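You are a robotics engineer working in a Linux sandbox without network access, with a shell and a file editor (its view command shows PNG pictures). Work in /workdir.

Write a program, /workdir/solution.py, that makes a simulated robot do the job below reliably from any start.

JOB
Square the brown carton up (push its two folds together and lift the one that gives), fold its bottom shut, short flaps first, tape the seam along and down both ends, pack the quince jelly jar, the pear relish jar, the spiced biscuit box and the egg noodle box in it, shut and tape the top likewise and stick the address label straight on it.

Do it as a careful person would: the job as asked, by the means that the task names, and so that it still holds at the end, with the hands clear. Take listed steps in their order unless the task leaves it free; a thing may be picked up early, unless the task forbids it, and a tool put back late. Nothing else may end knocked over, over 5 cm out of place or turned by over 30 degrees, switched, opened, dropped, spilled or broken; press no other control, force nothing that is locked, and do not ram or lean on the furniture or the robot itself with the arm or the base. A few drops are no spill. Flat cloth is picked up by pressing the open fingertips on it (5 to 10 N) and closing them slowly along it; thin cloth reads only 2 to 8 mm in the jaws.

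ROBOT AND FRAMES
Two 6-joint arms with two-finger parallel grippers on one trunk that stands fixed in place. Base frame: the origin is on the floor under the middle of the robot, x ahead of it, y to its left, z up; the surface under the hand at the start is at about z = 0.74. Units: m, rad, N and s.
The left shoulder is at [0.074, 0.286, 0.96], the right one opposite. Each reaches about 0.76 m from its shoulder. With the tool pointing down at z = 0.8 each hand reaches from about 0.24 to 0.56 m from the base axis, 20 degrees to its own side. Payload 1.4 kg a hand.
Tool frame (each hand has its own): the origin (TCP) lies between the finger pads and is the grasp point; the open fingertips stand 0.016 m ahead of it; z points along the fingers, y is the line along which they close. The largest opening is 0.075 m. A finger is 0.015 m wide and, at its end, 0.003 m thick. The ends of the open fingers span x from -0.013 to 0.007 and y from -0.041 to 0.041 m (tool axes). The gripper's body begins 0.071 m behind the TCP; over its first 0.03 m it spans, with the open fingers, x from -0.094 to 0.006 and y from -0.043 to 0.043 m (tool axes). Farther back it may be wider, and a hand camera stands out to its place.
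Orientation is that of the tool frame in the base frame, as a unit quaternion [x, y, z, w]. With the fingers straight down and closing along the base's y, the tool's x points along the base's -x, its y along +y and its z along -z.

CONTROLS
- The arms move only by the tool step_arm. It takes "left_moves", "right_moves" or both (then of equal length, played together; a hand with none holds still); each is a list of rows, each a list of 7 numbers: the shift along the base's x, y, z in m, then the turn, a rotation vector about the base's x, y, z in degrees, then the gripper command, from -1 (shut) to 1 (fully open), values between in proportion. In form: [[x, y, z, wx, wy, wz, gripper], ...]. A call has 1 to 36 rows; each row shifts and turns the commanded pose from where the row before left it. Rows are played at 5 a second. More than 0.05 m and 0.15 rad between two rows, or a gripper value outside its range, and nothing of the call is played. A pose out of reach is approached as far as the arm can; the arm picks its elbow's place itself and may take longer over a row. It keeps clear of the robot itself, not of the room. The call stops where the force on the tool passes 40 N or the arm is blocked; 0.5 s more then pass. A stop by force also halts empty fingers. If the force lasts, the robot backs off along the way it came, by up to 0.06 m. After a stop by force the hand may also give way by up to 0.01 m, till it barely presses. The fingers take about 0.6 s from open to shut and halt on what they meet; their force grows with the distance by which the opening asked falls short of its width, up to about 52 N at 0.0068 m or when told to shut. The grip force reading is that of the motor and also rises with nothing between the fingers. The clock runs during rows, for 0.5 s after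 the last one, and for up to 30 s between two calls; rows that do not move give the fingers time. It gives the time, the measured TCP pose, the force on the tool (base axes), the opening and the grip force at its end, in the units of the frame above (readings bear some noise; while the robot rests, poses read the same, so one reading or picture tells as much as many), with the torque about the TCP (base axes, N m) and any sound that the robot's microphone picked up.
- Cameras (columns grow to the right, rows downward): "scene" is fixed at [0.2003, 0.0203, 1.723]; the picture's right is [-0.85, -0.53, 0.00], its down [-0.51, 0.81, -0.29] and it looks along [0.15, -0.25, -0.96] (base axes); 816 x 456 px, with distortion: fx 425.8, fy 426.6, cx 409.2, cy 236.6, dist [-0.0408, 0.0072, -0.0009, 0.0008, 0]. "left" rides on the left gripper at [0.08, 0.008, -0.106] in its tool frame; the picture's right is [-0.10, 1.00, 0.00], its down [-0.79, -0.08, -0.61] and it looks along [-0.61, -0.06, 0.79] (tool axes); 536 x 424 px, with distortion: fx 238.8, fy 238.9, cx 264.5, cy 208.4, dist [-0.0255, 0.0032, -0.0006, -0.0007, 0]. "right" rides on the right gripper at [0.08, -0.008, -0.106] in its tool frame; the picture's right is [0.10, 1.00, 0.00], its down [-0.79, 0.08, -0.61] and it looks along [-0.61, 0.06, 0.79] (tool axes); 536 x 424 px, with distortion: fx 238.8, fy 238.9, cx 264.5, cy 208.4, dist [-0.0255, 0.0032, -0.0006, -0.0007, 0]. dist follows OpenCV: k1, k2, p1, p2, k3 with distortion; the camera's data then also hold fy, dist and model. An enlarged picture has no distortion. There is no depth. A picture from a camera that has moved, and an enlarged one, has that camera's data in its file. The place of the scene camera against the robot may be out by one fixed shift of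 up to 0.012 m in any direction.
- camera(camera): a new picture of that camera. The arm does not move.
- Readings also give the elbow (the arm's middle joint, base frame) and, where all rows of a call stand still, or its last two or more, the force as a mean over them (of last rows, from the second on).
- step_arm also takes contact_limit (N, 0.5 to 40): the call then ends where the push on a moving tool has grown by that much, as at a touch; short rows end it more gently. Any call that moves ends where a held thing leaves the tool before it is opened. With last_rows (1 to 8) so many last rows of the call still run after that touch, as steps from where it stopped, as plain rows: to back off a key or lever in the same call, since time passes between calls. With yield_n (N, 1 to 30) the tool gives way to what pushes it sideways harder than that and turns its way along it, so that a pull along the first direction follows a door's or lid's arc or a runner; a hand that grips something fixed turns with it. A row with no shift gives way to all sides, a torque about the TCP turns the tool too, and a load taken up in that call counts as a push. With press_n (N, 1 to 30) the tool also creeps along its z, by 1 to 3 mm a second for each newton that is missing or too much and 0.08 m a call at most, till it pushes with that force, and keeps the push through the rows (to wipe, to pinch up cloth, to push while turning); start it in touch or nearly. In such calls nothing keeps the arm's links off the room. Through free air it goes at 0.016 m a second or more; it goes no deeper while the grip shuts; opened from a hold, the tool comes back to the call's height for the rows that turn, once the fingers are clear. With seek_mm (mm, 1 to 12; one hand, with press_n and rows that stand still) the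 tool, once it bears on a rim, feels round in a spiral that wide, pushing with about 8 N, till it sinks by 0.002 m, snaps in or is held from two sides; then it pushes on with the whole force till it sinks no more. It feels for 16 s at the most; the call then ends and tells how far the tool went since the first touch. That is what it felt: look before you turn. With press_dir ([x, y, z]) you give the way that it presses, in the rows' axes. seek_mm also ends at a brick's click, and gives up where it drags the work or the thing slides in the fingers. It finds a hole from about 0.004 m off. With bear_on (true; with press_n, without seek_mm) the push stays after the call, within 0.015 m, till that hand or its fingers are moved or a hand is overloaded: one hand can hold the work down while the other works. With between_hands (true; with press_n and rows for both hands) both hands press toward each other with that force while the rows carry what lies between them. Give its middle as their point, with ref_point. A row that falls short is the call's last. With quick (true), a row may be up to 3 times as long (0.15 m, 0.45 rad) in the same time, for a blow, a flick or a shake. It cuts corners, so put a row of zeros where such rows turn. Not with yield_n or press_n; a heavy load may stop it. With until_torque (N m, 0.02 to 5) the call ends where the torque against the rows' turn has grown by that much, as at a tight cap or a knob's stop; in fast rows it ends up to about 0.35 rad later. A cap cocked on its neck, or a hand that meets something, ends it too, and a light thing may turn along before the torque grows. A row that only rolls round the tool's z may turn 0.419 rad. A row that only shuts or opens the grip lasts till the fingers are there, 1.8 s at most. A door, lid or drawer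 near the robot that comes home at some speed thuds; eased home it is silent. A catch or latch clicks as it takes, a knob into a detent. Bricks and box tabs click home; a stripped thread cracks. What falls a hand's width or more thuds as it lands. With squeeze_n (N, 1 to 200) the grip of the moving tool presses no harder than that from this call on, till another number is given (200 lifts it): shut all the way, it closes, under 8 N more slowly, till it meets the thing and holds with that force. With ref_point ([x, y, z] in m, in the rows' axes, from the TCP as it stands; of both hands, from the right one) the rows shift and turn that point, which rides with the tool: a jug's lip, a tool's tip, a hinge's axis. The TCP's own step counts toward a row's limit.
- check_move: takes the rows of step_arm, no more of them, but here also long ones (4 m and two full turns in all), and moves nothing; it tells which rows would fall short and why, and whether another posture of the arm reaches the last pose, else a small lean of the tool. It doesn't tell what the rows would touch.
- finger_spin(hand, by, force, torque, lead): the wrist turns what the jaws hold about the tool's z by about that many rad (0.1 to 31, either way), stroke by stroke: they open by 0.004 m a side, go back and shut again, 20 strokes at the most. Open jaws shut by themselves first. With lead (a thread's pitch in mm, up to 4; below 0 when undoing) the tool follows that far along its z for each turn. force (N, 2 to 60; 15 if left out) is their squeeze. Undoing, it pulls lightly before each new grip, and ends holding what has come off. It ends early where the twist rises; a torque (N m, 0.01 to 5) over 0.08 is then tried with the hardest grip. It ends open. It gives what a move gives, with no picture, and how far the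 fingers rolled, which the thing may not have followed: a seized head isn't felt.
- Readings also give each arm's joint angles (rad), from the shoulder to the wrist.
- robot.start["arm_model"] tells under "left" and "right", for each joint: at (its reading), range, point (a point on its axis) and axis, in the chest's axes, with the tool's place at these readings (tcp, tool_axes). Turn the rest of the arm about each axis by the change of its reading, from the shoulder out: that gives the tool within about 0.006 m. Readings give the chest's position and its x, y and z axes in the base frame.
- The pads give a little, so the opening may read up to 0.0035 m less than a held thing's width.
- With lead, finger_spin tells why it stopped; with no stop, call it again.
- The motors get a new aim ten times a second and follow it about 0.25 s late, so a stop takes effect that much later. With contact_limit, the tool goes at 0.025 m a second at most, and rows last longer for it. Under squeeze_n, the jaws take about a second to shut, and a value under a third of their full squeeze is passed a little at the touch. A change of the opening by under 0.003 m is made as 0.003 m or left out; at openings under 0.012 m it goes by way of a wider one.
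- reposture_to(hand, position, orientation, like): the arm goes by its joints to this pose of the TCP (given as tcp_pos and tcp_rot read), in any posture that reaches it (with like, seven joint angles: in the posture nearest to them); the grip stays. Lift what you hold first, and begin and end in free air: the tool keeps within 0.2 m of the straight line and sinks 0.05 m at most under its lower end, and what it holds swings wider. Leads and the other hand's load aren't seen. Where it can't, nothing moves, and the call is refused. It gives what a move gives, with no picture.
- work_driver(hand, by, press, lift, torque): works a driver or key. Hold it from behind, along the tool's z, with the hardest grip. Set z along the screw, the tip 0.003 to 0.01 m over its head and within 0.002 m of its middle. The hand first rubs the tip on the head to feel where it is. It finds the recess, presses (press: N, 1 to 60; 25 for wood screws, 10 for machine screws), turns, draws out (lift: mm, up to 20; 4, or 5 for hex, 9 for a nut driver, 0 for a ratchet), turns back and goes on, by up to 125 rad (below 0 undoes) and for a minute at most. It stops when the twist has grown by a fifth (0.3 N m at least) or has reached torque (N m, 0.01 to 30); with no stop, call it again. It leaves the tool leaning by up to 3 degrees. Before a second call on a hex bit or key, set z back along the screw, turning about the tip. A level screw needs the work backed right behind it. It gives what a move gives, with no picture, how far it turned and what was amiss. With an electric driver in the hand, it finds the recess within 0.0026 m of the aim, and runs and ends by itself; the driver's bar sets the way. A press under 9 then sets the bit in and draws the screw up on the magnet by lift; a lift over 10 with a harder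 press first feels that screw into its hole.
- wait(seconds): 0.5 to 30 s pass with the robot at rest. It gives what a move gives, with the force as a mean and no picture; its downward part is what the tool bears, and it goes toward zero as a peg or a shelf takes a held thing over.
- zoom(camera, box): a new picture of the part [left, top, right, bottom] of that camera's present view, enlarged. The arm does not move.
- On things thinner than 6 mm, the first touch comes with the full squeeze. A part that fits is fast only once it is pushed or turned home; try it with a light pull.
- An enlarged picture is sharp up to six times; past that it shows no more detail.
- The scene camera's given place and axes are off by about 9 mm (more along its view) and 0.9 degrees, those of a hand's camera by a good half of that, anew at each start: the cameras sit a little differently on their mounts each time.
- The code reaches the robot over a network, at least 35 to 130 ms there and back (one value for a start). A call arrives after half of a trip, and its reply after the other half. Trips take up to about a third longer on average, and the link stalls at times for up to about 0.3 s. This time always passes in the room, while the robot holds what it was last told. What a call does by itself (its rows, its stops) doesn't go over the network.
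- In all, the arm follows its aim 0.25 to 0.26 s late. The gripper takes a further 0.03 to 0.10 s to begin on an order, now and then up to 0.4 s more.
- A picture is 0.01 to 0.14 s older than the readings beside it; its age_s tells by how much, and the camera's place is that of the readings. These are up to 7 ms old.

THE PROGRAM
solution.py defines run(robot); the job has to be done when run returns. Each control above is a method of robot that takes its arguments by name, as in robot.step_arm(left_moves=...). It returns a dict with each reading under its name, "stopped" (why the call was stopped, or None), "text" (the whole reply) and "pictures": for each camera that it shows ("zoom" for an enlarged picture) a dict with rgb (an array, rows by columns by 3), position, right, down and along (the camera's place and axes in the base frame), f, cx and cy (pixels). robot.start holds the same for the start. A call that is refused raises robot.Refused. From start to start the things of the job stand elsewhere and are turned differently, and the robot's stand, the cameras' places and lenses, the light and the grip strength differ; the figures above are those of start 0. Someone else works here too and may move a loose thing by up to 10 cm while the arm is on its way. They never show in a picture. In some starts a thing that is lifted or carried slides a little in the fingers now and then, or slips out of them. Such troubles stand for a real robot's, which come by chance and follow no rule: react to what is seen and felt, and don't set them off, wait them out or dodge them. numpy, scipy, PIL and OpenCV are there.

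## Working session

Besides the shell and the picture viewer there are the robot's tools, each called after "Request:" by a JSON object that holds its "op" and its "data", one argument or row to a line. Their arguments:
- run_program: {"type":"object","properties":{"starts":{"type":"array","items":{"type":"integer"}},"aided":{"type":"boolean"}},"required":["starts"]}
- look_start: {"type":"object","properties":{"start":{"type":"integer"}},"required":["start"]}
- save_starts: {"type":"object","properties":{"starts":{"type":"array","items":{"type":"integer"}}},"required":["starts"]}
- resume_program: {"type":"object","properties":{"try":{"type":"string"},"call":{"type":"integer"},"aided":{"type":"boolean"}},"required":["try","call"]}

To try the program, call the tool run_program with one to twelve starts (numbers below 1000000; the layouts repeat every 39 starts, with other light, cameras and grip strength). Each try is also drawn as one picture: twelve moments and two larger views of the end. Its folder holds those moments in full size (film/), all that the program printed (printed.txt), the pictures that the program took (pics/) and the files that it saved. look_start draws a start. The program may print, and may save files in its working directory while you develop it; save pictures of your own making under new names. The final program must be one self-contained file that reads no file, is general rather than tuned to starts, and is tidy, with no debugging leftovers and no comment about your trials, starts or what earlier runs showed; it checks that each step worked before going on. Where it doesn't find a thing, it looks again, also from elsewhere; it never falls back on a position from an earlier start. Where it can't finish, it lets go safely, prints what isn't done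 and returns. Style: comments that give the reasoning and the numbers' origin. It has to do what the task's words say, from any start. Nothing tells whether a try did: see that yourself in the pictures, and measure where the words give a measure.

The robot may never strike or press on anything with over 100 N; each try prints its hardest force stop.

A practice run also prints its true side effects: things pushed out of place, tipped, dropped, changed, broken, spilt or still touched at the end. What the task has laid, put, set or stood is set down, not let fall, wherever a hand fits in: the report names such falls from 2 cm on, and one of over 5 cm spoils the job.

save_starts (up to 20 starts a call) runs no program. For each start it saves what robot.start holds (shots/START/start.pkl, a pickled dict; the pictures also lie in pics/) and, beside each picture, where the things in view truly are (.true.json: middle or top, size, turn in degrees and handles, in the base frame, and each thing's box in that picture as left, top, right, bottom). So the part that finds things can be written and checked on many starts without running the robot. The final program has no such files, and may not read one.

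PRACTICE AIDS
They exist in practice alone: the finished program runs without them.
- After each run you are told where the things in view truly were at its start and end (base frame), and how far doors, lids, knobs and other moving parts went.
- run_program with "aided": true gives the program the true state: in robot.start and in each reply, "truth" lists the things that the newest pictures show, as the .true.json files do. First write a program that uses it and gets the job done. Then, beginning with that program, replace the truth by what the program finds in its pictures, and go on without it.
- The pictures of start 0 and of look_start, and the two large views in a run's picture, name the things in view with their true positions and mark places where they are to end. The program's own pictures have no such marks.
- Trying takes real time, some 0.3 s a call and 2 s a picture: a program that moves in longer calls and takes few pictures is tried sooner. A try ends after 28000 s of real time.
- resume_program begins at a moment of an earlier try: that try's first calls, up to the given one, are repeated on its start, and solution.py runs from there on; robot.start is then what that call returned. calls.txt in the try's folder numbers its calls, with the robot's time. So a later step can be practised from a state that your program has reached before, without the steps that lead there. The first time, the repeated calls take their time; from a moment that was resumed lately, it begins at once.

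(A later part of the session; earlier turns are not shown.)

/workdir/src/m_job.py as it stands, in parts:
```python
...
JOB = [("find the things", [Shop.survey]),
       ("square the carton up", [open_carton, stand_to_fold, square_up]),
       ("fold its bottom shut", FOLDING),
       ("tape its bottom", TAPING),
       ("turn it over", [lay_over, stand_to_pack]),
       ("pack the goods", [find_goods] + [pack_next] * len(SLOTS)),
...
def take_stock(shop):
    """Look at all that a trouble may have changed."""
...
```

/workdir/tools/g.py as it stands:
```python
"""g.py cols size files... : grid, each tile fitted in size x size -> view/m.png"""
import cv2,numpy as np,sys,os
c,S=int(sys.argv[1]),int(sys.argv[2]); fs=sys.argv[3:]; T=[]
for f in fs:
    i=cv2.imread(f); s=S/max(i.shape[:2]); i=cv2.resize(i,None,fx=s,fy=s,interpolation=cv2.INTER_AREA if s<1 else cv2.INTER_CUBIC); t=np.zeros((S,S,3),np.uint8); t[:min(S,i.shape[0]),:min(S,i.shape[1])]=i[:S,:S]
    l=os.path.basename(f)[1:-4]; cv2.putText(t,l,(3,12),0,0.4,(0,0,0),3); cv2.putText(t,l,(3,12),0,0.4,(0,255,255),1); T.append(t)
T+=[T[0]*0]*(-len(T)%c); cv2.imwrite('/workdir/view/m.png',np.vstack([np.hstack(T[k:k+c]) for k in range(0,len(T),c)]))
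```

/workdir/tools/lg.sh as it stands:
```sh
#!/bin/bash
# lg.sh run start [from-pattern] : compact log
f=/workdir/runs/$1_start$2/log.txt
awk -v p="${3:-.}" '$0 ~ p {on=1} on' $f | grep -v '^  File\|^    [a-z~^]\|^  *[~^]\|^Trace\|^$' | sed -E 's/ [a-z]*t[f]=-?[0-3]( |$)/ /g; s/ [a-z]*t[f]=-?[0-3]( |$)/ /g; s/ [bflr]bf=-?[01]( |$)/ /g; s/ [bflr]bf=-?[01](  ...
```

Request:
{"op": "run_program", "data": {
  "starts": [40,41,44,54,57,64,67,72],
  "aided": true
}}

```text
start 40: the program ran to its end; ended at 1849 s after 1189 calls; force stops 0; side effects: none; picture: runs/054_start40/film.png
truly, at the start (base frame, m): brown carton middle [0.456, -0.078, 0.742], turned -85.0 degrees; quince jelly jar middle [0.357, 0.246, 0.782], turned -94.0 degrees; brown carton inside top [0.412, -0.082, 0.811], turned -85.0 degrees; pear relish jar middle [0.349, 0.15, 0.782], turned -94.0 degrees; spiced biscuit box middle [0.442, 0.243, 0.776], turned -94.0 degrees; egg noodle box middle [0.433, 0.134, 0.781], turned -94.0 degrees; address label middle [0.557, 0.182, 0.823], turned -94.0 degrees; parts board middle [0.482, 0.188, 0.744], turned -94.0 degrees; brown carton left bottom flap middle [0.373, -0.058, 0.748], turned to 0.0 degrees (shut 90.0, open 0.0); brown carton front bottom flap middle [0.371, -0.086, 0.742], turned to 0.0 degrees (shut 90.0, open 0.0); label feeder middle [0.583, 0.18, 0.785], turned -94.0 degrees; brown carton back bottom flap middle [0.384, -0.221, 0.75], turned to 0.0 degrees (shut 90.0, open 0.0); brown carton left wall middle [0.454, -0.051, 0.748], turned to 2.0 degrees (shut 90.0, open 0.0); brown carton back wall middle [0.469, -0.213, 0.75], turned to 178.0 degrees (shut 90.0, open 0.0); brown carton left top flap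 middle [0.534, -0.043, 0.748], turned to 0.0 degrees (shut 90.0, open 0.0); brown carton front top flap middle [0.541, -0.07, 0.742], turned to 0.0 degrees (shut 90.0, open 0.0)
truly, at the end (base frame, m): brown carton middle [0.352, -0.116, 0.792], turned 86.0 degrees; egg noodle box middle [0.383, -0.086, 0.78], turned -94.0 degrees; address label middle [0.557, 0.183, 0.823], turned -94.0 degrees; blue tape gun middle [0.439, -0.491, 0.777], turned 49.0 degrees; parts board middle [0.485, -0.434, 0.744], turned -95.0 degrees; brown carton left wall middle [0.414, -0.217, 0.792], turned to 89.0 degrees (shut 90.0, open 0.0); brown carton left top flap middle [0.416, -0.182, 0.839], turned to 89.9 degrees (shut 90.0, open 0.0)
truly, parts that move: brown carton left bottom flap turns from 90 (shut) to 0 (open) degrees: 0 at the start, 0 to 95.3 on the way, 89.6 at the end; brown carton front bottom flap turns from 90 (shut) to 0 (open) degrees: 0 at the start, -0.9 to 90.3 on the way, 90 at the end; brown carton back bottom flap turns from 90 (shut) to 0 (open) degrees: 0 at the start, -2.4 to 90.2 on the way, 90 at the end; brown carton left wall turns from 90 (shut) to 0 (open) degrees: 2 at the start, 2 to 135 on the way, 89 at the end; brown carton back wall turns from 90 (shut) to 0 (open) degrees: 178 at the start, 45 to 178 on the way, 91 at the end; brown carton left top flap turns from 90 (shut) to 0 (open) degrees: 0 at the start, -1.2 to 98.3 on the way, 89.9 at the end; brown carton front top flap turns from 90 (shut) to 0 (open) degrees: 0 at the start, -0.4 to 90.3 on the way, 90.2 at the end; brown carton back top flap turns from 90 (shut) to 0 (open) degrees: 0 at the start, -0.9 to 90.2 on the way, 90.2 at the end
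fold_shut: the short flaps are not flat
fold_shut: the short flaps are not flat
tape_end: the right hand cannot reach [ 0.4  -0.38  0.94]
tape_end: the right hand cannot reach [ 0.4  -0.38  0.94]
tape_end: the right hand cannot reach [ 0.41 -0.38  0.94]
tape_end: the right hand cannot reach [ 0.4  -0.38  0.94]
tape_end: the right hand cannot reach [ 0.4  -0.38  0.94]
tape_end: the right hand cannot reach [ 0.4  -0.38  0.94]
Not done: tape its top; put the tape gun back; stick the label on; take the hands away
call 1189 t=1848

start 41: the program ran to its end; ended at 749 s after 334 calls; force stops 0; side effects: parcel relish on the floor; picture: runs/054_start41/film.png
truly, at the start (base frame, m): brown carton middle [0.503, -0.266, 0.742], turned -90.0 degrees; quince jelly jar middle [0.413, 0.07, 0.782], turned -100.0 degrees; brown carton inside top [0.458, -0.266, 0.811], turned -90.0 degrees; pear relish jar middle [0.397, -0.025, 0.782], turned -100.0 degrees; spiced biscuit box middle [0.498, 0.06, 0.776], turned -100.0 degrees; egg noodle box middle [0.48, -0.049, 0.781], turned -100.0 degrees; address label middle [0.607, -0.012, 0.823], turned -100.0 degrees; brown carton left bottom flap middle [0.422, -0.238, 0.748], turned to 0.0 degrees (shut 90.0, open 0.0); brown carton front bottom flap middle [0.418, -0.266, 0.742], turned to 0.0 degrees (shut 90.0, open 0.0); brown carton left wall middle [0.503, -0.238, 0.748], turned to 2.0 degrees (shut 90.0, open 0.0); brown carton back bottom flap middle [0.418, -0.401, 0.75], turned to 0.0 degrees (shut 90.0, open 0.0); brown carton right bottom flap middle [0.422, -0.429, 0.744], turned to -0.0 degrees (shut 90.0, open 0.0); brown carton back wall middle [0.503, -0.401, 0.75], turned to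 178.0 degrees (shut 90.0, open 0.0); brown carton left top flap middle [0.584, -0.238, 0.748], turned to 0.0 degrees (shut 90.0, open 0.0); brown carton front top flap middle [0.588, -0.266, 0.742], turned to 0.0 degrees (shut 90.0, open 0.0); brown carton right wall middle [0.503, -0.429, 0.744], turned to 2.0 degrees (shut 90.0, open 0.0)
truly, at the end (base frame, m): quince jelly jar middle [0.418, 0.088, 0.782], turned -106.0 degrees; pear relish jar middle [0.517, 0.457, 0.025], turned -146.0 degrees; address label middle [0.608, -0.01, 0.823], turned -100.0 degrees; blue tape gun middle [0.44, -0.662, 0.777], turned 23.0 degrees
truly, parts that move: brown carton left bottom flap turns from 90 (shut) to 0 (open) degrees: 0 at the start, 0 to 132.1 on the way, 79.9 at the end; brown carton front bottom flap turns from 90 (shut) to 0 (open) degrees: 0 at the start, -1.7 to 0 on the way, -1.5 at the end; brown carton left wall turns from 90 (shut) to 0 (open) degrees: 2 at the start, 2 to 135 on the way, 87 at the end; brown carton back bottom flap turns from 90 (shut) to 0 (open) degrees: 0 at the start, -3.8 to 12.9 on the way, 0.3 at the end; brown carton right bottom flap turns from 90 (shut) to 0 (open) degrees: -0 at the start, -6 to 96.4 on the way, 53.6 at the end; brown carton back wall turns from 90 (shut) to 0 (open) degrees: 178 at the start, 45 to 178 on the way, 93 at the end; brown carton left top flap turns from 90 (shut) to 0 (open) degrees: 0 at the start, -0.6 to 6 on the way, 1 at the end; brown carton front top flap turns from 90 (shut) to 0 (open) degrees: 0 at the start, -0.3 to 1.6 on the way, 0.3 at the end
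fold_shut: the short flaps are not flat
tape_seam: no tape came off along the seam
tape_seam: the carton is not to be seen
tape_seam: the carton is not to be seen
tape_seam: the carton is not to be seen
tape_seam: the carton is not to be seen
tape_seam: the carton is not to be seen
Not done: tape its bottom; turn it over; pack the goods; fold its top shut; tape its top; put the tape gun back; stick the label on; take the hands away
call 334 t=749

start 44: the program ran to its end; ended at 883 s after 564 calls; force stops 6, the hardest at 40 N; side effects: none; picture: runs/054_start44/film.png
truly, at the start (base frame, m): brown carton middle [0.483, -0.117, 0.742], turned -84.0 degrees; quince jelly jar middle [0.356, 0.187, 0.782], turned -86.0 degrees; brown carton inside top [0.439, -0.122, 0.811], turned -84.0 degrees; pear relish jar middle [0.362, 0.091, 0.782], turned -86.0 degrees; spiced biscuit box middle [0.44, 0.196, 0.776], turned -86.0 degrees; egg noodle box middle [0.447, 0.086, 0.781], turned -86.0 degrees; address label middle [0.563, 0.151, 0.823], turned -86.0 degrees; brown carton left bottom flap middle [0.399, -0.099, 0.748], turned to 0.0 degrees (shut 90.0, open 0.0); brown carton front bottom flap middle [0.398, -0.127, 0.742], turned to 0.0 degrees (shut 90.0, open 0.0); brown carton back bottom flap middle [0.413, -0.261, 0.75], turned to 0.0 degrees (shut 90.0, open 0.0); parts board middle [0.489, 0.147, 0.744], turned -86.0 degrees; brown carton left wall middle [0.48, -0.09, 0.748], turned to 2.0 degrees (shut 90.0, open 0.0); brown carton back wall middle [0.497, -0.252, 0.75], turned to 178.0 degrees (shut 90.0, open 0.0); label feeder middle [0.589, 0.153, 0.785], turned -86.0 degrees; brown carton left top flap middle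 [0.561, -0.081, 0.748], turned to 0.0 degrees (shut 90.0, open 0.0); brown carton front top flap middle [0.567, -0.108, 0.742], turned to 0.0 degrees (shut 90.0, open 0.0)
truly, at the end (base frame, m): brown carton middle [0.47, -0.034, 0.859], turned -170.0 degrees; quince jelly jar middle [0.356, 0.188, 0.782], turned -87.0 degrees; brown carton inside top [0.482, -0.102, 0.904], turned -170.0 degrees; pear relish jar middle [0.362, 0.092, 0.782], turned -87.0 degrees; spiced biscuit box middle [0.441, 0.197, 0.776], turned -87.0 degrees; egg noodle box middle [0.447, 0.087, 0.781], turned -87.0 degrees; address label middle [0.563, 0.152, 0.823], turned -87.0 degrees; blue tape gun middle [0.415, -0.475, 0.777], turned 53.0 degrees; parts board middle [0.487, -0.434, 0.744], turned -89.0 degrees; brown carton right wall middle [0.383, -0.12, 0.859], turned to 87.2 degrees (shut 90.0, open 0.0); brown carton right bottom flap middle [0.417, -0.115, 0.906], turned to 89.9 degrees (shut 90.0, open 0.0)
truly, parts that move: brown carton left bottom flap turns from 90 (shut) to 0 (open) degrees: 0 at the start, 0 to 97.8 on the way, 89.9 at the end; brown carton front bottom flap turns from 90 (shut) to 0 (open) degrees: 0 at the start, -1.7 to 90.4 on the way, 90.2 at the end; brown carton back bottom flap turns from 90 (shut) to 0 (open) degrees: 0 at the start, -2.8 to 90.3 on the way, 90.2 at the end; brown carton left wall turns from 90 (shut) to 0 (open) degrees: 2 at the start, 2 to 135 on the way, 87.2 at the end; brown carton back wall turns from 90 (shut) to 0 (open) degrees: 178 at the start, 45 to 178 on the way, 92.8 at the end; brown carton left top flap turns from 90 (shut) to 0 (open) degrees: 0 at the start, 0 to 0 on the way, 0 at the end; brown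 carton front top flap turns from 90 (shut) to 0 (open) degrees: 0 at the start, -0.7 to 1.9 on the way, 1.4 at the end; brown carton back top flap turns from 90 (shut) to 0 (open) degrees: 0 at the start, -1.5 to 2.1 on the way, -1.5 at the end
fold_shut: the short flaps are not flat
tape_end: stopped in row 7 (right hand): the arm was blocked; the commanded pose is now the measured one
turn_round: stopped in row 2 (right hand): the force on the tool passed its limit at 40 N (the readings are from after the stop); the commanded pose is now the measured one
turn_round: stopped in row 5 (right hand): the force on the tool passed its limit at 40 N (the readings are from after the stop); the commanded pose is now the measured one
turn_round: stopped in row 2 (right hand): the force on the tool passed its limit at 40 N (the readings are from after the stop); the commanded pose is now the measured one
turn_round: stopped in row 2 (right hand): the force on the tool passed its limit at 40 N (the readings are from after the stop); the commanded pose is now the measured one
turn_round: stopped in row 4 (right hand): the force on the tool passed its limit at 40 N (the readings are from after the stop); the commanded pose is now the measured one
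turn_round: stopped in row 36 (right hand): the force on the tool passed its limit at 40 N (the readings are from after the stop); the commanded pose is now the measured one
Not done: tape its bottom; turn it over; pack the goods; fold its top shut; tape its top; put the tape gun back; stick the label on; take the hands away
call 564 t=883

start 54: the program ran to its end; ended at 3614 s after 2338 calls; force stops 0; side effects: none; picture: runs/054_start54/film.png
truly, at the start (base frame, m): quince jelly jar middle [0.368, 0.026, 0.782], turned -92.0 degrees; brown carton inside top [0.397, -0.269, 0.811], turned -87.0 degrees; pear relish jar middle [0.365, -0.07, 0.782], turned -92.0 degrees; spiced biscuit box middle [0.453, 0.027, 0.776], turned -92.0 degrees; egg noodle box middle [0.449, -0.083, 0.781], turned -92.0 degrees; address label middle [0.571, -0.029, 0.823], turned -92.0 degrees; brown carton left bottom flap middle [0.359, -0.243, 0.748], turned to 0.0 degrees (shut 90.0, open 0.0); brown carton front bottom flap middle [0.357, -0.271, 0.742], turned to 0.0 degrees (shut 90.0, open 0.0); brown carton back bottom flap middle [0.364, -0.406, 0.75], turned to 0.0 degrees (shut 90.0, open 0.0); brown carton left wall middle [0.44, -0.239, 0.748], turned to 2.0 degrees (shut 90.0, open 0.0); brown carton right bottom flap middle [0.369, -0.433, 0.744], turned to -0.0 degrees (shut 90.0, open 0.0); brown carton back wall middle [0.449, -0.401, 0.75], turned to 178.0 degrees (shut 90.0, open 0.0); brown carton right wall middle [0.45, -0.429, 0.744], turned to 2.0 degrees (shut 90.0, open 0.0); brown carton left top flap middle [0.521, -0.235, 0.748], turned to 0.0 degrees (shut 90.0, open 0.0); brown carton front top flap middle [0.527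, -0.262, 0.742], turned to 0.0 degrees (shut 90.0, open 0.0); brown carton back top flap middle [0.533, -0.397, 0.75], turned to 0.0 degrees (shut 90.0, open 0.0)
truly, at the end (base frame, m): brown carton middle [0.521, -0.286, 0.792], turned -93.0 degrees; address label middle [0.661, 0.118, 0.746], turned -149.0 degrees; brown carton right top flap middle [0.448, -0.348, 0.839], turned to 89.9 degrees (shut 90.0, open 0.0); brown carton back top flap middle [0.417, -0.288, 0.843], turned to 90.3 degrees (shut 90.0, open 0.0); brown carton right wall middle [0.448, -0.383, 0.792], turned to 87.1 degrees (shut 90.0, open 0.0); brown carton back wall middle [0.383, -0.286, 0.792], turned to 92.9 degrees (shut 90.0, open 0.0); brown carton front top flap middle [0.487, -0.284, 0.843], turned to 90.2 degrees (shut 90.0, open 0.0); blue tape gun middle [0.47, -0.592, 0.777], turned 13.0 degrees; parts board middle [0.475, -0.591, 0.744], turned -79.0 degrees; brown carton left top flap middle [0.456, -0.224, 0.839], turned to 89.9 degrees (shut 90.0, open 0.0)
truly, parts that move: brown carton left bottom flap turns from 90 (shut) to 0 (open) degrees: 0 at the start, 0 to 97.6 on the way, 89.6 at the end; brown carton front bottom flap turns from 90 (shut) to 0 (open) degrees: 0 at the start, -1.2 to 90.3 on the way, 90 at the end; brown carton back bottom flap turns from 90 (shut) to 0 (open) degrees: 0 at the start, -4.2 to 90.2 on the way, 90 at the end; brown carton left wall turns from 90 (shut) to 0 (open) degrees: 2 at the start, 2 to 135 on the way, 87.1 at the end; brown carton right bottom flap turns from 90 (shut) to 0 (open) degrees: -0 at the start, -5.1 to 97.6 on the way, 89.7 at the end; brown carton back wall turns from 90 (shut) to 0 (open) degrees: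 178 at the start, 45 to 178 on the way, 92.9 at the end; brown carton right wall turns from 90 (shut) to 0 (open) degrees: 2 at the start, 2 to 135 on the way, 87.1 at the end; brown carton left top flap turns from 90 (shut) to 0 (open) degrees: 0 at the start, -0.5 to 95.4 on the way, 89.9 at the end
fold_shut: the short flaps are not flat
fold_shut: the short flaps are not flat
fold_shut: the short flaps are not flat
fold_shut: the short flaps are not flat
fold_shut: the short flaps are not flat
turn_round: the carton does not turn
turn_round: the carton does not turn
turn_round: the carton does not turn
pack_next: a pose was out of reach
fold_shut: the short flaps are not flat
fold_shut: stopped in row 9 (left hand): the arm was blocked (hand on something outside); the commanded pose is now the measured one
tape_seam: the tape does not hold the long flaps flat
take_label: the label is not in the hand
take_label: the label is not in the hand
take_label: the label is not in the hand
take_label: the label is not in the hand
take_label: the label is not in the hand
take_label: the label is not in the hand
Not done: stick the label on; take the hands away
call 2338 t=3614

start 57: the program ran to its end; ended at 1357 s after 863 calls; force stops 0; side effects: none; picture: runs/054_start57/film.png
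truly, at the start (base frame, m): brown carton middle [0.372, -0.118, 0.742], turned -95.0 degrees; quince jelly jar middle [0.256, 0.171, 0.782], turned -92.0 degrees; brown carton inside top [0.327, -0.114, 0.811], turned -95.0 degrees; pear relish jar middle [0.252, 0.076, 0.782], turned -92.0 degrees; spiced biscuit box middle [0.341, 0.172, 0.776], turned -92.0 degrees; egg noodle box middle [0.336, 0.062, 0.781], turned -92.0 degrees; address label middle [0.459, 0.115, 0.823], turned -92.0 degrees; brown carton back wall middle [0.36, -0.252, 0.75], turned to 178.0 degrees (shut 90.0, open 0.0); brown carton left wall middle [0.374, -0.09, 0.748], turned to 2.0 degrees (shut 90.0, open 0.0); brown carton back bottom flap middle [0.275, -0.245, 0.75], turned to 0.0 degrees (shut 90.0, open 0.0); brown carton front bottom flap middle [0.287, -0.11, 0.742], turned to 0.0 degrees (shut 90.0, open 0.0); brown carton left bottom flap middle [0.293, -0.083, 0.748], turned to 0.0 degrees (shut 90.0, open 0.0); brown carton back top flap middle [0.444, -0.26, 0.75], turned to 0.0 degrees (shut 90.0, open 0.0); brown carton front top flap middle [0.456, -0.126, 0.742], turned to 0.0 degrees (shut 90.0, open 0.0); brown carton left top flap middle [0.455, -0.098, 0.748], turned to 0.0 degrees (shut 90.0, open 0.0); parts board middle [0.384, 0.118, 0.744], turned -92.0 degrees
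truly, at the end (base frame, m): brown carton middle [0.438, -0.179, 0.859], turned 99.0 degrees; quince jelly jar middle [0.256, 0.173, 0.782], turned -92.0 degrees; brown carton inside top [0.369, -0.19, 0.904], turned 99.0 degrees; pear relish jar middle [0.252, 0.077, 0.782], turned -92.0 degrees; spiced biscuit box middle [0.341, 0.173, 0.776], turned -92.0 degrees; egg noodle box middle [0.337, 0.064, 0.781], turned -92.0 degrees; address label middle [0.459, 0.117, 0.823], turned -92.0 degrees; blue tape gun middle [0.334, -0.491, 0.777], turned 45.0 degrees; brown carton left wall middle [0.383, -0.283, 0.859], turned to 87.3 degrees (shut 90.0, open 0.0); brown carton left bottom flap middle [0.38, -0.248, 0.906], turned to 89.8 degrees (shut 90.0, open 0.0); parts board middle [0.387, -0.48, 0.744], turned -111.0 degrees; brown carton back bottom flap middle [0.334, -0.189, 0.91], turned to 90.2 degrees (shut 90.0, open 0.0); brown carton back wall middle [0.3, -0.194, 0.859], turned to 92.7 degrees (shut 90.0, open 0.0); brown carton left top flap middle [0.383, -0.283, 0.778], turned to 0.0 degrees (shut 90.0, open 0.0); brown carton front bottom flap middle [0.404, -0.185, 0.91], turned to 90.2 degrees (shut 90.0, open 0.0); brown carton back top flap middle [0.3, -0.194, 0.774], turned to 0.3 degrees (shut 90.0, open 0.0)
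truly, parts that move: brown carton back wall turns from 90 (shut) to 0 (open) degrees: 178 at the start, 45 to 178 on the way, 92.7 at the end; brown carton left wall turns from 90 (shut) to 0 (open) degrees: 2 at the start, 2 to 135 on the way, 87.3 at the end; brown carton back bottom flap turns from 90 (shut) to 0 (open) degrees: 0 at the start, -0.8 to 90.3 on the way, 90.2 at the end; brown carton front bottom flap turns from 90 (shut) to 0 (open) degrees: 0 at the start, -0.7 to 90.3 on the way, 90.2 at the end; brown carton left bottom flap turns from 90 (shut) to 0 (open) degrees: 0 at the start, 0 to 94.9 on the way, 89.8 at the end; brown carton back top flap turns from 90 (shut) to 0 (open) degrees: 0 at the start, 0 to 1.3 on the way, 0.3 at the end; brown carton front top flap turns from 90 (shut) to 0 (open) degrees: 0 at the start, -0.8 to 1.2 on the way, 0.8 at the end; brown carton left top flap turns from 90 (shut) to 0 (open) degrees: 0 at the start, 0 to 0 on the way, 0 at the end
turn_round: the carton does not turn
turn_round: the carton does not turn
turn_round: the carton does not turn
turn_round: the carton does not turn
turn_round: the carton does not turn
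turn_round: the carton does not turn
Not done: tape its bottom; turn it over; pack the goods; fold its top shut; tape its top; put the tape gun back; stick the label on; take the hands away
call 863 t=1357

start 64: the program ran to its end; ended at 2434 s after 1591 calls; force stops 0; side effects: none; picture: runs/054_start64/film.png
truly, at the start (base frame, m): brown carton middle [0.445, -0.101, 0.742], turned -92.0 degrees; quince jelly jar middle [0.37, 0.181, 0.782], turned -90.0 degrees; brown carton inside top [0.4, -0.099, 0.811], turned -92.0 degrees; pear relish jar middle [0.371, 0.085, 0.782], turned -90.0 degrees; spiced biscuit box middle [0.455, 0.185, 0.776], turned -90.0 degrees; egg noodle box middle [0.456, 0.075, 0.781], turned -90.0 degrees; address label middle [0.576, 0.133, 0.823], turned -90.0 degrees; brown carton left bottom flap middle [0.365, -0.07, 0.748], turned to 0.0 degrees (shut 90.0, open 0.0); brown carton front bottom flap middle [0.36, -0.097, 0.742], turned to 0.0 degrees (shut 90.0, open 0.0); brown carton back bottom flap middle [0.355, -0.232, 0.75], turned to 0.0 degrees (shut 90.0, open 0.0); brown carton left wall middle [0.446, -0.073, 0.748], turned to 2.0 degrees (shut 90.0, open 0.0); brown carton back wall middle [0.44, -0.235, 0.75], turned to 178.0 degrees (shut 90.0, open 0.0); brown carton left top flap middle [0.527, -0.076, 0.748], turned to 0.0 degrees (shut 90.0, open 0.0); brown carton front top flap middle [0.53, -0.104, 0.742], turned to 0.0 degrees (shut 90.0, open 0.0); brown carton back top flap middle [0.525, -0.239, 0.75], turned to 0.0 degrees (shut 90.0, open 0.0); parts board middle [0.501, 0.133, 0.744], turned -90.0 degrees
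truly, at the end (base frame, m): brown carton middle [0.345, -0.118, 0.792], turned 8.0 degrees; address label middle [0.576, 0.134, 0.823], turned -90.0 degrees; blue tape gun middle [0.411, -0.546, 0.777], turned 45.0 degrees; brown carton left top flap middle [0.296, -0.193, 0.839], turned to 89.6 degrees (shut 90.0, open 0.0); brown carton back top flap middle [0.366, -0.22, 0.843], turned to 89.6 degrees (shut 90.0, open 0.0); brown carton back wall middle [0.371, -0.254, 0.792], turned to 92.8 degrees (shut 90.0, open 0.0); brown carton left wall middle [0.262, -0.2, 0.792], turned to 87.2 degrees (shut 90.0, open 0.0); parts board middle [0.468, -0.499, 0.744], turned -87.0 degrees; brown carton front top flap middle [0.35, -0.152, 0.843], turned to 89.7 degrees (shut 90.0, open 0.0); brown carton right top flap middle [0.42, -0.178, 0.839], turned to 89.6 degrees (shut 90.0, open 0.0)
truly, parts that move: brown carton left bottom flap turns from 90 (shut) to 0 (open) degrees: 0 at the start, 0 to 96.3 on the way, 89.6 at the end; brown carton front bottom flap turns from 90 (shut) to 0 (open) degrees: 0 at the start, -1.3 to 90.3 on the way, 90 at the end; brown carton back bottom flap turns from 90 (shut) to 0 (open) degrees: 0 at the start, -3 to 90.1 on the way, 90 at the end; brown carton left wall turns from 90 (shut) to 0 (open) degrees: 2 at the start, 2 to 135 on the way, 87.2 at the end; brown carton back wall turns from 90 (shut) to 0 (open) degrees: 178 at the start, 45 to 178 on the way, 92.8 at the end; brown carton left top flap turns from 90 (shut) to 0 (open) degrees: 0 at the start, -1.6 to 92.8 on the way, 89.6 at the end; brown carton front top flap turns from 90 (shut) to 0 (open) degrees: 0 at the start, -0.5 to 90.3 on the way, 89.7 at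 the end; brown carton back top flap turns from 90 (shut) to 0 (open) degrees: 0 at the start, -1.4 to 90 on the way, 89.6 at the end
fold_shut: the short flaps are not flat
turn_round: the carton does not turn
turn_endwise: the carton does not turn
turn_endwise: the carton does not turn
turn_endwise: the carton does not turn
turn_endwise: the carton does not turn
turn_endwise: the carton does not turn
turn_endwise: the carton does not turn
Not done: tape its top; put the tape gun back; stick the label on; take the hands away
call 1591 t=2434

start 67: the program ran to its end; ended at 2086 s after 1278 calls; force stops 2, the hardest at 40 N; side effects: none; picture: runs/054_start67/film.png
truly, at the start (base frame, m): brown carton middle [0.475, -0.171, 0.742], turned -115.0 degrees; quince jelly jar middle [0.365, 0.137, 0.782], turned -95.0 degrees; brown carton inside top [0.434, -0.153, 0.811], turned -115.0 degrees; pear relish jar middle [0.358, 0.042, 0.782], turned -95.0 degrees; spiced biscuit box middle [0.45, 0.135, 0.776], turned -95.0 degrees; egg noodle box middle [0.442, 0.025, 0.781], turned -95.0 degrees; address label middle [0.566, 0.073, 0.823], turned -95.0 degrees; brown carton back bottom flap middle [0.342, -0.259, 0.75], turned to 0.0 degrees (shut 90.0, open 0.0); brown carton front bottom flap middle [0.398, -0.136, 0.742], turned to 0.0 degrees (shut 90.0, open 0.0); brown carton left bottom flap middle [0.413, -0.113, 0.748], turned to 0.0 degrees (shut 90.0, open 0.0); brown carton right bottom flap middle [0.334, -0.286, 0.744], turned to -0.0 degrees (shut 90.0, open 0.0); brown carton back wall middle [0.419, -0.294, 0.75], turned to 178.0 degrees (shut 90.0, open 0.0); brown carton left wall middle [0.486, -0.146, 0.748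], turned to 2.0 degrees (shut 90.0, open 0.0); brown carton right wall middle [0.407, -0.319, 0.744], turned to 2.0 degrees (shut 90.0, open 0.0); parts board middle [0.491, 0.079, 0.744], turned -95.0 degrees; brown carton back top flap middle [0.496, -0.33, 0.75], turned to 0.0 degrees (shut 90.0, open 0.0)
truly, at the end (base frame, m): brown carton middle [0.512, -0.179, 0.792], turned -91.0 degrees; address label middle [0.227, 0.49, 0.972], turned -3.0 degrees; brown carton right top flap middle [0.441, -0.242, 0.839], turned to 89.8 degrees (shut 90.0, open 0.0); brown carton right wall middle [0.441, -0.276, 0.792], turned to 88.3 degrees (shut 90.0, open 0.0); blue tape gun middle [0.475, -0.556, 0.777], turned -8.0 degrees; parts board middle [0.476, -0.551, 0.744], turned -101.0 degrees; brown carton back top flap middle [0.408, -0.18, 0.843], turned to 90.2 degrees (shut 90.0, open 0.0); brown carton back wall middle [0.374, -0.18, 0.792], turned to 91.7 degrees (shut 90.0, open 0.0)
truly, parts that move: brown carton back bottom flap turns from 90 (shut) to 0 (open) degrees: 0 at the start, -4.1 to 90.3 on the way, 90 at the end; brown carton front bottom flap turns from 90 (shut) to 0 (open) degrees: 0 at the start, -1.3 to 90.3 on the way, 90 at the end; brown carton left bottom flap turns from 90 (shut) to 0 (open) degrees: 0 at the start, 0 to 94.9 on the way, 89.6 at the end; brown carton right bottom flap turns from 90 (shut) to 0 (open) degrees: -0 at the start, -6.3 to 94.8 on the way, 89.7 at the end; brown carton back wall turns from 90 (shut) to 0 (open) degrees: 178 at the start, 45 to 178 on the way, 91.7 at the end; brown carton left wall turns from 90 (shut) to 0 (open) degrees: 2 at the start, 2 to 135 on the way, 88.3 at the end; brown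 carton right wall turns from 90 (shut) to 0 (open) degrees: 2 at the start, 2 to 135 on the way, 88.3 at the end; brown carton back top flap turns from 90 (shut) to 0 (open) degrees: 0 at the start, -0.6 to 90.3 on the way, 90.2 at the end
turn_round: the carton does not turn
pack_next: a pose was out of reach
turn_round: stopped in row 2 (right hand): the force on the tool passed its limit at 40 N (the readings are from after the stop); the commanded pose is now the measured one
turn_round: stopped in row 5 (right hand): the force on the tool passed its limit at 40 N (the readings are from after the stop); the commanded pose is now the measured one
take_label: the label is not in the hand
take_label: the label feeder is not to be seen
take_label: the label feeder is not to be seen
take_label: the label feeder is not to be seen
take_label: the label feeder is not to be seen
take_label: the label feeder is not to be seen
Not done: stick the label on; take the hands away
call 1278 t=2086

start 72: the program ran to its end; ended at 1589 s after 1063 calls; force stops 0; side effects: none; picture: runs/054_start72/film.png
truly, at the start (base frame, m): brown carton middle [0.403, -0.208, 0.742], turned -103.0 degrees; quince jelly jar middle [0.312, 0.077, 0.782], turned -87.0 degrees; brown carton inside top [0.359, -0.198, 0.811], turned -103.0 degrees; pear relish jar middle [0.318, -0.018, 0.782], turned -87.0 degrees; spiced biscuit box middle [0.397, 0.087, 0.776], turned -87.0 degrees; egg noodle box middle [0.403, -0.023, 0.781], turned -87.0 degrees; address label middle [0.52, 0.042, 0.823], turned -87.0 degrees; brown carton front bottom flap middle [0.32, -0.189, 0.742], turned to 0.0 degrees (shut 90.0, open 0.0); brown carton left bottom flap middle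 [0.329, -0.163, 0.748], turned to 0.0 degrees (shut 90.0, open 0.0); brown carton back bottom flap middle [0.29, -0.321, 0.75], turned to 0.0 degrees (shut 90.0, open 0.0); brown carton left wall middle [0.409, -0.181, 0.748], turned to 2.0 degrees (shut 90.0, open 0.0); brown carton back wall middle [0.373, -0.34, 0.75], turned to 178.0 degrees (shut 90.0, open 0.0); brown carton left top flap middle [0.488, -0.199, 0.748], turned to 0.0 degrees (shut 90.0, open 0.0); brown carton front top flap middle [0.486, -0.227, 0.742], turned to 0.0 degrees (shut 90.0, open 0.0); brown carton back top flap middle [0.456, -0.358, 0.75], turned to 0.0 degrees (shut 90.0, open 0.0); parts board middle [0.445, 0.037, 0.744], turned -87.0 degrees
truly, at the end (base frame, m): brown carton middle [0.484, -0.219, 0.792], turned -91.0 degrees; quince jelly jar middle [0.455, -0.181, 0.781], turned -64.0 degrees; address label middle [0.411, -0.218, 0.845], turned -179.0 degrees; brown carton right top flap middle [0.412, -0.284, 0.839], turned to 89.8 degrees (shut 90.0, open 0.0); blue tape gun middle [0.413, -0.572, 0.777], turned -4.0 degrees; brown carton right wall middle [0.413, -0.318, 0.792], turned to 87.2 degrees (shut 90.0, open 0.0); parts board middle [0.416, -0.575, 0.744], turned -94.0 degrees; brown carton back top flap middle [0.379, -0.224, 0.843], turned to 90.1 degrees (shut 90.0, open 0.0); brown carton back wall middle [0.345, -0.224, 0.792], turned to 92.8 degrees (shut 90.0, open 0.0); brown carton front top flap middle [0.449, -0.219, 0.843], turned to 90.1 degrees (shut 90.0, open 0.0)
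truly, parts that move: brown carton front bottom flap turns from 90 (shut) to 0 (open) degrees: 0 at the start, -1 to 90.4 on the way, 90 at the end; brown carton left bottom flap turns from 90 (shut) to 0 (open) degrees: 0 at the start, 0 to 94.5 on the way, 89.6 at the end; brown carton back bottom flap turns from 90 (shut) to 0 (open) degrees: 0 at the start, -2.4 to 90.3 on the way, 90 at the end; brown carton left wall turns from 90 (shut) to 0 (open) degrees: 2 at the start, 2 to 135 on the way, 87.2 at the end; brown carton back wall turns from 90 (shut) to 0 (open) degrees: 178 at the start, 45 to 178 on the way, 92.8 at the end; brown carton left top flap turns from 90 (shut) to 0 (open) degrees: 0 at the start, -1.5 to 95.2 on the way, 89.8 at the end; brown carton front top flap turns from 90 (shut) to 0 (open) degrees: 0 at the start, -0.2 to 90.3 on the way, 90.1 at the end; brown carton back top flap turns from 90 (shut) to 0 (open) degrees: 0 at the start, -1 to 90.2 on the way, 90.1 at the end
fold_shut: the short flaps are not flat
The job is done.
call 1063 t=1589
```

```bash
cd /workdir
for s in 40 41 44 54 57 64 67 72; do echo "-- $s"; grep -h " OFF " runs/054_start$s/log.txt | sed -E 's/ OFF//; s/  +/ /g' | tr '\n' ';'; echo; done; W=215 tools/lg.sh 054 57 'ck lay_gun_down' | head -22
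```

```text
-- 40
[160 300s] [ 0.0008 0.0236 -0.0042];[771 1195s] [ 0.0097 0.0216 -0.0046];[798 1246s] [ 0.0102 0.0229 -0.0054];[825 1296s] [-0.0005 0.0208 -0.0038];
-- 41
[174 312s] [ 0.0116 0.022 -0.0035];
-- 44
[161 304s] [ 0.0119 0.0237 -0.004 ];[198 357s] [ 0.0023 0.0203 -0.0042];
-- 54
[178 335s] [ 0.0099 0.0225 -0.0046];[217 392s] [ 0.0112 0.0202 -0.0033];[255 449s] [ 0.01 0.0224 -0.003 ];[293 505s] [ 0.0102 0.0236 -0.0061];[330 562s] [ 0.0086 0.0201 -0.0048];[367 618s] [-0.0021 0.0253 -0.0045];[1173 1809s] [ 0.0092 0.021 -0.0046];[1200 1862s] [-0.0037 0.0181 -0.0039];
-- 57
[190 340s] [ 0.0004 0.0246 -0.0052];
-- 64
[156 295s] [ 0.013 0.0221 -0.0046];[192 347s] [ 0.0025 0.0238 -0.0047];[933 1422s] [-0.003 0.0187 -0.0038];
-- 67
[177 332s] [-0.0009 0.0217 -0.0042];[841 1362s] [-0.0025 0.0212 -0.0044];
-- 72
[166 312s] [ 0.012 0.0222 -0.005 ];[197 363s] [-0.0017 0.0228 -0.0046];[710 1104s] [-0.0031 0.0139 -0.005 ];
[354 561s] == ck lay_gun_down
[354 561s] choose r 1.01 #56/720 az=3 tilt=8 x=[-1. -0.1 -0.1] 0.3s <choose_both:2198>
[354 561s] choose l 1.17 #196/540 az=-29 tilt=60 x=[-0.1 0.6 -0.8] 0.2s <choose_both:2200>
[361 581s] SEE q=0.54 n=3 0s d=[0. -1.] p=[0.428 -0.176 0.91 ] yaw=-87.0 skew=2.3 folds=[90, 90, 90, 90] | C=[0.358, -0.189, 0.859] yaw=-88 tilt=90 bbf=90 fbf=90 lbf=90 lw=87 rbf=90 <carton_moved:1498>
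[371 594s] SEE q=0.52 n=3 1s d=[-15. 2.] p=[0.413 -0.175 0.91 ] yaw=179.7 skew=2.3 folds=[90, 90, 90, 90] | C=[0.419, -0.119, 0.859] yaw=178 tilt=90 bbf=90 fbf=90 lbf=90 lw=87 rbf=90 <quarter_turn:2239>
[371 594s] == ck turn_endwise
[371 594s] choose r 1.09 #192/720 az=30 tilt=8 x=[-0.9 0.5 -0.1] 0.4s <choose_both:2198>
[371 594s] choose l 1.17 #157/540 az=-30 tilt=45 x=[0.1 0.9 -0.4] 0.5s <choose_both:2200>
[376 610s] SEE q=0.47 n=3 1s d=[1. -0.] p=[0.414 -0.175 0.91 ] yaw=179.5 skew=2.3 folds=[90, 90, 90, 90] | C=[0.419, -0.119, 0.859] yaw=178 tilt=90 bbf=90 fbf=90 lbf=90 lw=87 rbf=90 <carton_moved:1498>
[387 624s] SEE q=0.49 n=3 2s d=[-60. 7.] p=[0.355 -0.168 0.91 ] yaw=124.8 skew=2.3 folds=[90, 90, 90, 90] | C=[0.413, -0.145, 0.859] yaw=124 tilt=90 bbf=90 fbf=90 lbf=90 lw=87 rbf=90 <quarter_turn:2239>
[387 624s] choose r 1.26 #691/720 az=92 tilt=25 x=[-0.9 0.4 0.2] 0.8s <choose_both:2198>
[387 624s] choose l 1.34 #89/540 az=-55 tilt=60 x=[0.2 0.6 -0.7] 0.3s <choose_both:2200>
[392 638s] SEE q=0.45 n=3 1s d=[-1. -0.] p=[0.354 -0.169 0.91 ] yaw=124.3 skew=2.3 folds=[90, 90, 90, 90] | C=[0.413, -0.145, 0.859] yaw=124 tilt=90 bbf=90 fbf=90 lbf=90 lw=87 rbf=90 <carton_moved:1498>
[400 649s] SEE q=0.51 n=3 1s d=[5. -2.] p=[0.358 -0.17 0.91 ] yaw=120.2 skew=2.3 folds=[90, 90, 90, 90] | C=[0.42, -0.152, 0.859] yaw=119 tilt=90 bbf=90 fbf=90 lbf=90 lw=87 rbf=90 <quarter_turn:2239>
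[400 649s] choose r 1.26 #691/720 az=90 tilt=25 x=[-0.9 0.5 0.2] 0.5s <choose_both:2198>
[400 649s] choose l 1.34 #89/540 az=-60 tilt=60 x=[0.2 0.6 -0.8] 0.3s <choose_both:2200>
[405 659s] SEE q=0.45 n=3 1s d=[-1. -1.] p=[0.358 -0.171 0.91 ] yaw=120.1 skew=2.3 folds=[90, 90, 90, 90] | C=[0.42, -0.152, 0.859] yaw=119 tilt=90 bbf=90 fbf=90 lbf=90 lw=87 rbf=90 <carton_moved:1498>
[413 670s] SEE q=0.51 n=3 1s d=[4. -2.] p=[0.362 -0.173 0.91 ] yaw=117.1 skew=2.3 folds=[90, 90, 90, 90] | C=[0.425, -0.158, 0.859] yaw=116 tilt=90 bbf=90 fbf=90 lbf=90 lw=87 rbf=90 <quarter_turn:2239>
[413 670s] choose r 1.27 #543/720 az=90 tilt=25 x=[-0.5 0.8 0.4] 0.5s <choose_both:2198>
[413 670s] choose l 1.39 #315/540 az=-60 tilt=60 x=[-0.9 -0.5 -0. ] 0.2s <choose_both:2200>
[418 681s] SEE q=0.48 n=3 1s d=[1. -1.] p=[0.363 -0.174 0.91 ] yaw=117.0 skew=2.3 folds=[90, 90, 90, 90] | C=[0.425, -0.158, 0.859] yaw=116 tilt=90 bbf=90 fbf=90 lbf=90 lw=87 rbf=90 <carton_moved:1498>
[427 693s] SEE q=0.48 n=3 2s d=[-0. 1.] p=[0.363 -0.173 0.91 ] yaw=114.2 skew=2.3 folds=[90, 90, 90, 90] | C=[0.427, -0.161, 0.859] yaw=113 tilt=90 bbf=90 fbf=90 lbf=90 lw=87 rbf=90 <quarter_turn:2239>
```

```bash
cd /workdir; for s in 40 44 54 64 67 72; do echo "-- $s"; awk '/ck turn_endwise/ {on=1; c=0} on && c<5 {print; c++} /ck turn_round/ {on=0}' runs/054_start$s/log.txt | grep -v "ck turn\|carton_moved" | sed -E 's/folds=.*C=/C=/; s/ tilt=90.*//; s/ <choose.*//; s/  +/ /g' | cut -c1-130; done; ls runs/054_start57/k037[0-9]* runs/054_start57/k038* runs/054_start57/k039*; python3 tools/g.py 1 1200 runs/054_start57/k0376_fit.jpg runs/054_start57/k0387_fit.jpg runs/054_start57/k0392_fit.jpg
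```

```text
-- 40
[345 568s] choose r 1.06 #377/720 az=60 tilt=15 x=[-0.9 -0.5 -0.2] 0.3s 
[345 568s] choose l 1.16 #157/540 az=-30 tilt=45 x=[ 0.1 0.9 -0.4] 0.3s 
[359 594s] SEE q=0.45 n=3 2s d=[4. 1.] p=[ 0.422 -0.133 0.91 ] yaw=91.3 skew=1.0 C=[0.494, -0.134, 0.859] yaw=91
-- 44
[484 744s] choose r 1.01 #126/720 az=0 tilt=25 x=[-0.9 0. -0.4] 0.2s 
[484 744s] choose l 1.31 #199/540 az=-27 tilt=60 x=[-0.4 0.2 -0.9] 0.5s 
[490 761s] choose r 1.05 #349/720 az=58 tilt=8 x=[ 0.5 -0.9 -0.1] 0.3s 
-- 54
[554 886s] choose r 1.11 #53/720 az=0 tilt=8 x=[-0.9 0.5 -0.1] 0.3s 
[554 886s] choose l 1.15 #306/540 az=-60 tilt=60 x=[-0.3 0.4 -0.9] 0.2s 
[569 918s] SEE q=0.52 n=2 10s d=[96. 7.] p=[ 0.525 -0.284 0.91 ] yaw=139.1 skew=3.3 C=[0.585, -0.223, 0.859] yaw=140
[1449 2264s] choose r 1.06 #20/720 az=1 tilt=2 x=[-1. -0. -0.] 0.3s 
[1449 2264s] choose l 1.03 #270/540 az=-60 tilt=45 x=[-0.4 0.6 -0.7] 0.1s 
[1465 2293s] SEE q=0.50 n=3 2s d=[84. -1.] p=[ 0.505 -0.292 0.843] yaw=132.8 skew=-2.3 C=[0.57, -0.237, 0.792] yaw=-47
-- 64
[373 597s] choose r 1.10 #193/720 az=30 tilt=8 x=[-0.9 0.5 -0.1] 0.4s 
[373 597s] choose l 1.18 #157/540 az=-30 tilt=45 x=[ 0.1 0.9 -0.4] 0.3s 
[389 627s] SEE q=0.46 n=3 2s d=[-31. 10.] p=[ 0.389 -0.166 0.91 ] yaw=109.2 skew=2.6 C=[0.464, -0.156, 0.859] yaw=108
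[1591 2434s] == ck clear_hands
-- 67
[368 617s] choose r 1.06 #196/720 az=30 tilt=8 x=[-1. 0. -0.1] 0.3s 
[368 617s] choose l 1.15 #157/540 az=-30 tilt=45 x=[ 0.1 0.9 -0.4] 0.3s 
[384 648s] SEE q=0.43 n=3 3s d=[ 42. -11.] p=[ 0.459 -0.197 0.91 ] yaw=112.6 skew=-0.1 C=[0.536, -0.158, 0.859] yaw=113
[1003 1609s] choose r 1.06 #302/720 az=61 tilt=2 x=[-1. -0. -0.] 0.4s 
[1003 1609s] choose l 1.07 #231/540 az=-60 tilt=30 x=[ 0.1 0.9 -0.4] 0.2s 
[1009 1633s] STOP stopped in row 2 (right hand): the force on the tool passed its limit at 40 N (the readings are from after the s
-- 72
[381 614s] choose r 1.09 #196/720 az=30 tilt=8 x=[-1. 0. -0.1] 0.8s 
[381 614s] choose l 1.15 #267/540 az=-60 tilt=45 x=[ 0.1 0.8 -0.6] 0.4s 
[397 642s] SEE q=0.47 n=3 2s d=[-2. 3.] p=[ 0.409 -0.213 0.91 ] yaw=95.9 skew=1.5 C=[0.481, -0.219, 0.859] yaw=94
[873 1334s] choose r 1.04 #20/720 az=4 tilt=2 x=[-1. -0.1 -0. ] 0.4s 
[873 1334s] choose l 1.05 #231/540 az=-60 tilt=30 x=[ 0.1 0.9 -0.4] 0.2s 
[889 1362s] SEE q=0.46 n=3 2s d=[ 2. -1.] p=[ 0.413 -0.215 0.843] yaw=91.3 skew=-2.9 C=[0.484, -0.219, 0.792] yaw=-91
runs/054_start57/k0371_fit.jpg
runs/054_start57/k0376_fit.jpg
runs/054_start57/k0387_fit.jpg
runs/054_start57/k0392_fit.jpg
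```

```bash
cd /workdir; python3 tools/g.py 1 1100 runs/054_start57/k0376_fit.jpg runs/054_start57/k0392_fit.jpg runs/054_start67/k1008_fit.jpg 2>&1 | tail -1; python3 - <<'E'
import cv2,numpy as np,glob
fs=['runs/054_start57/k0376_fit.jpg','runs/054_start57/k0387_fit.jpg',sorted(glob.glob('runs/054_start67/k100[4-9]_fit.jpg'))[0]]
cv2.imwrite('view/m.png',np.vstack([cv2.imread(f)[:330,:1200] for f in fs]))
E
W=260 tools/lg.sh 054 67 '^.1003 ' | sed -n 2,8p; grep -A3 -B3 "^1009 " runs/054_start67/calls.txt
```

```text
[1003 1609s] == ck turn_endwise
[1003 1609s] choose r 1.06 #302/720 az=61 tilt=2 x=[-1. -0. -0.] 0.4s <choose_both:2198>
[1003 1609s] choose l 1.07 #231/540 az=-60 tilt=30 x=[0.1 0.9 -0.4] 0.2s <choose_both:2200>
[1008 1631s] SEE q=0.42 n=3 1s d=[-1. -0.] p=[0.413 -0.187 0.843] yaw=-179.7 skew=-2.2 folds=[90, 90, 90, 90] | C=[0.422, -0.104, 0.792] yaw=3 tilt=90 bbf=90 btf=90 fbf=90 ftf=90 ltf=90 lw=88 rtf=90 <carton_moved:1498>
[1009 1633s] STOP stopped in row 2 (right hand): the force on the tool passed its limit at 40 N (the readings are from after the stop); the commanded pose is now the me <quarter_turn:2234 turn_round:2248>
[1009 1633s] TROUBLE ^^^^^^^^^^^^^^^^^^^^^^^^^^^^^^^^^^^^^^^^^^^^^^^^^^ | File "solution.py", line 349, in play | raise Stopped(reply["stopped"] or "a pose was out of reach") | sol.Stopped: stopped in row 2 (right hand): the force on the tool passed its limit 
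[1010 1633s] NOTE trouble l: F=[0. -0. -0.] err=[0. 0. 0.] w=0.0001 r: F=[0. 0. -0.] err=[0. 0. 0.] w=0.0000 C=[0.422, -0.104, 0.792] yaw=3 tilt=90 bbf=90 btf=90 fbf=90 ftf=90 ltf=90 lw=88 rtf=90
1006 1630.8 s zoom
1007 1630.9 s camera
1008 1631.1 s camera
1009 1633.1 s step_arm
1010 1633.2 s zoom
1011 1635.0 s step_arm
1012 1635.2 s zoom
```

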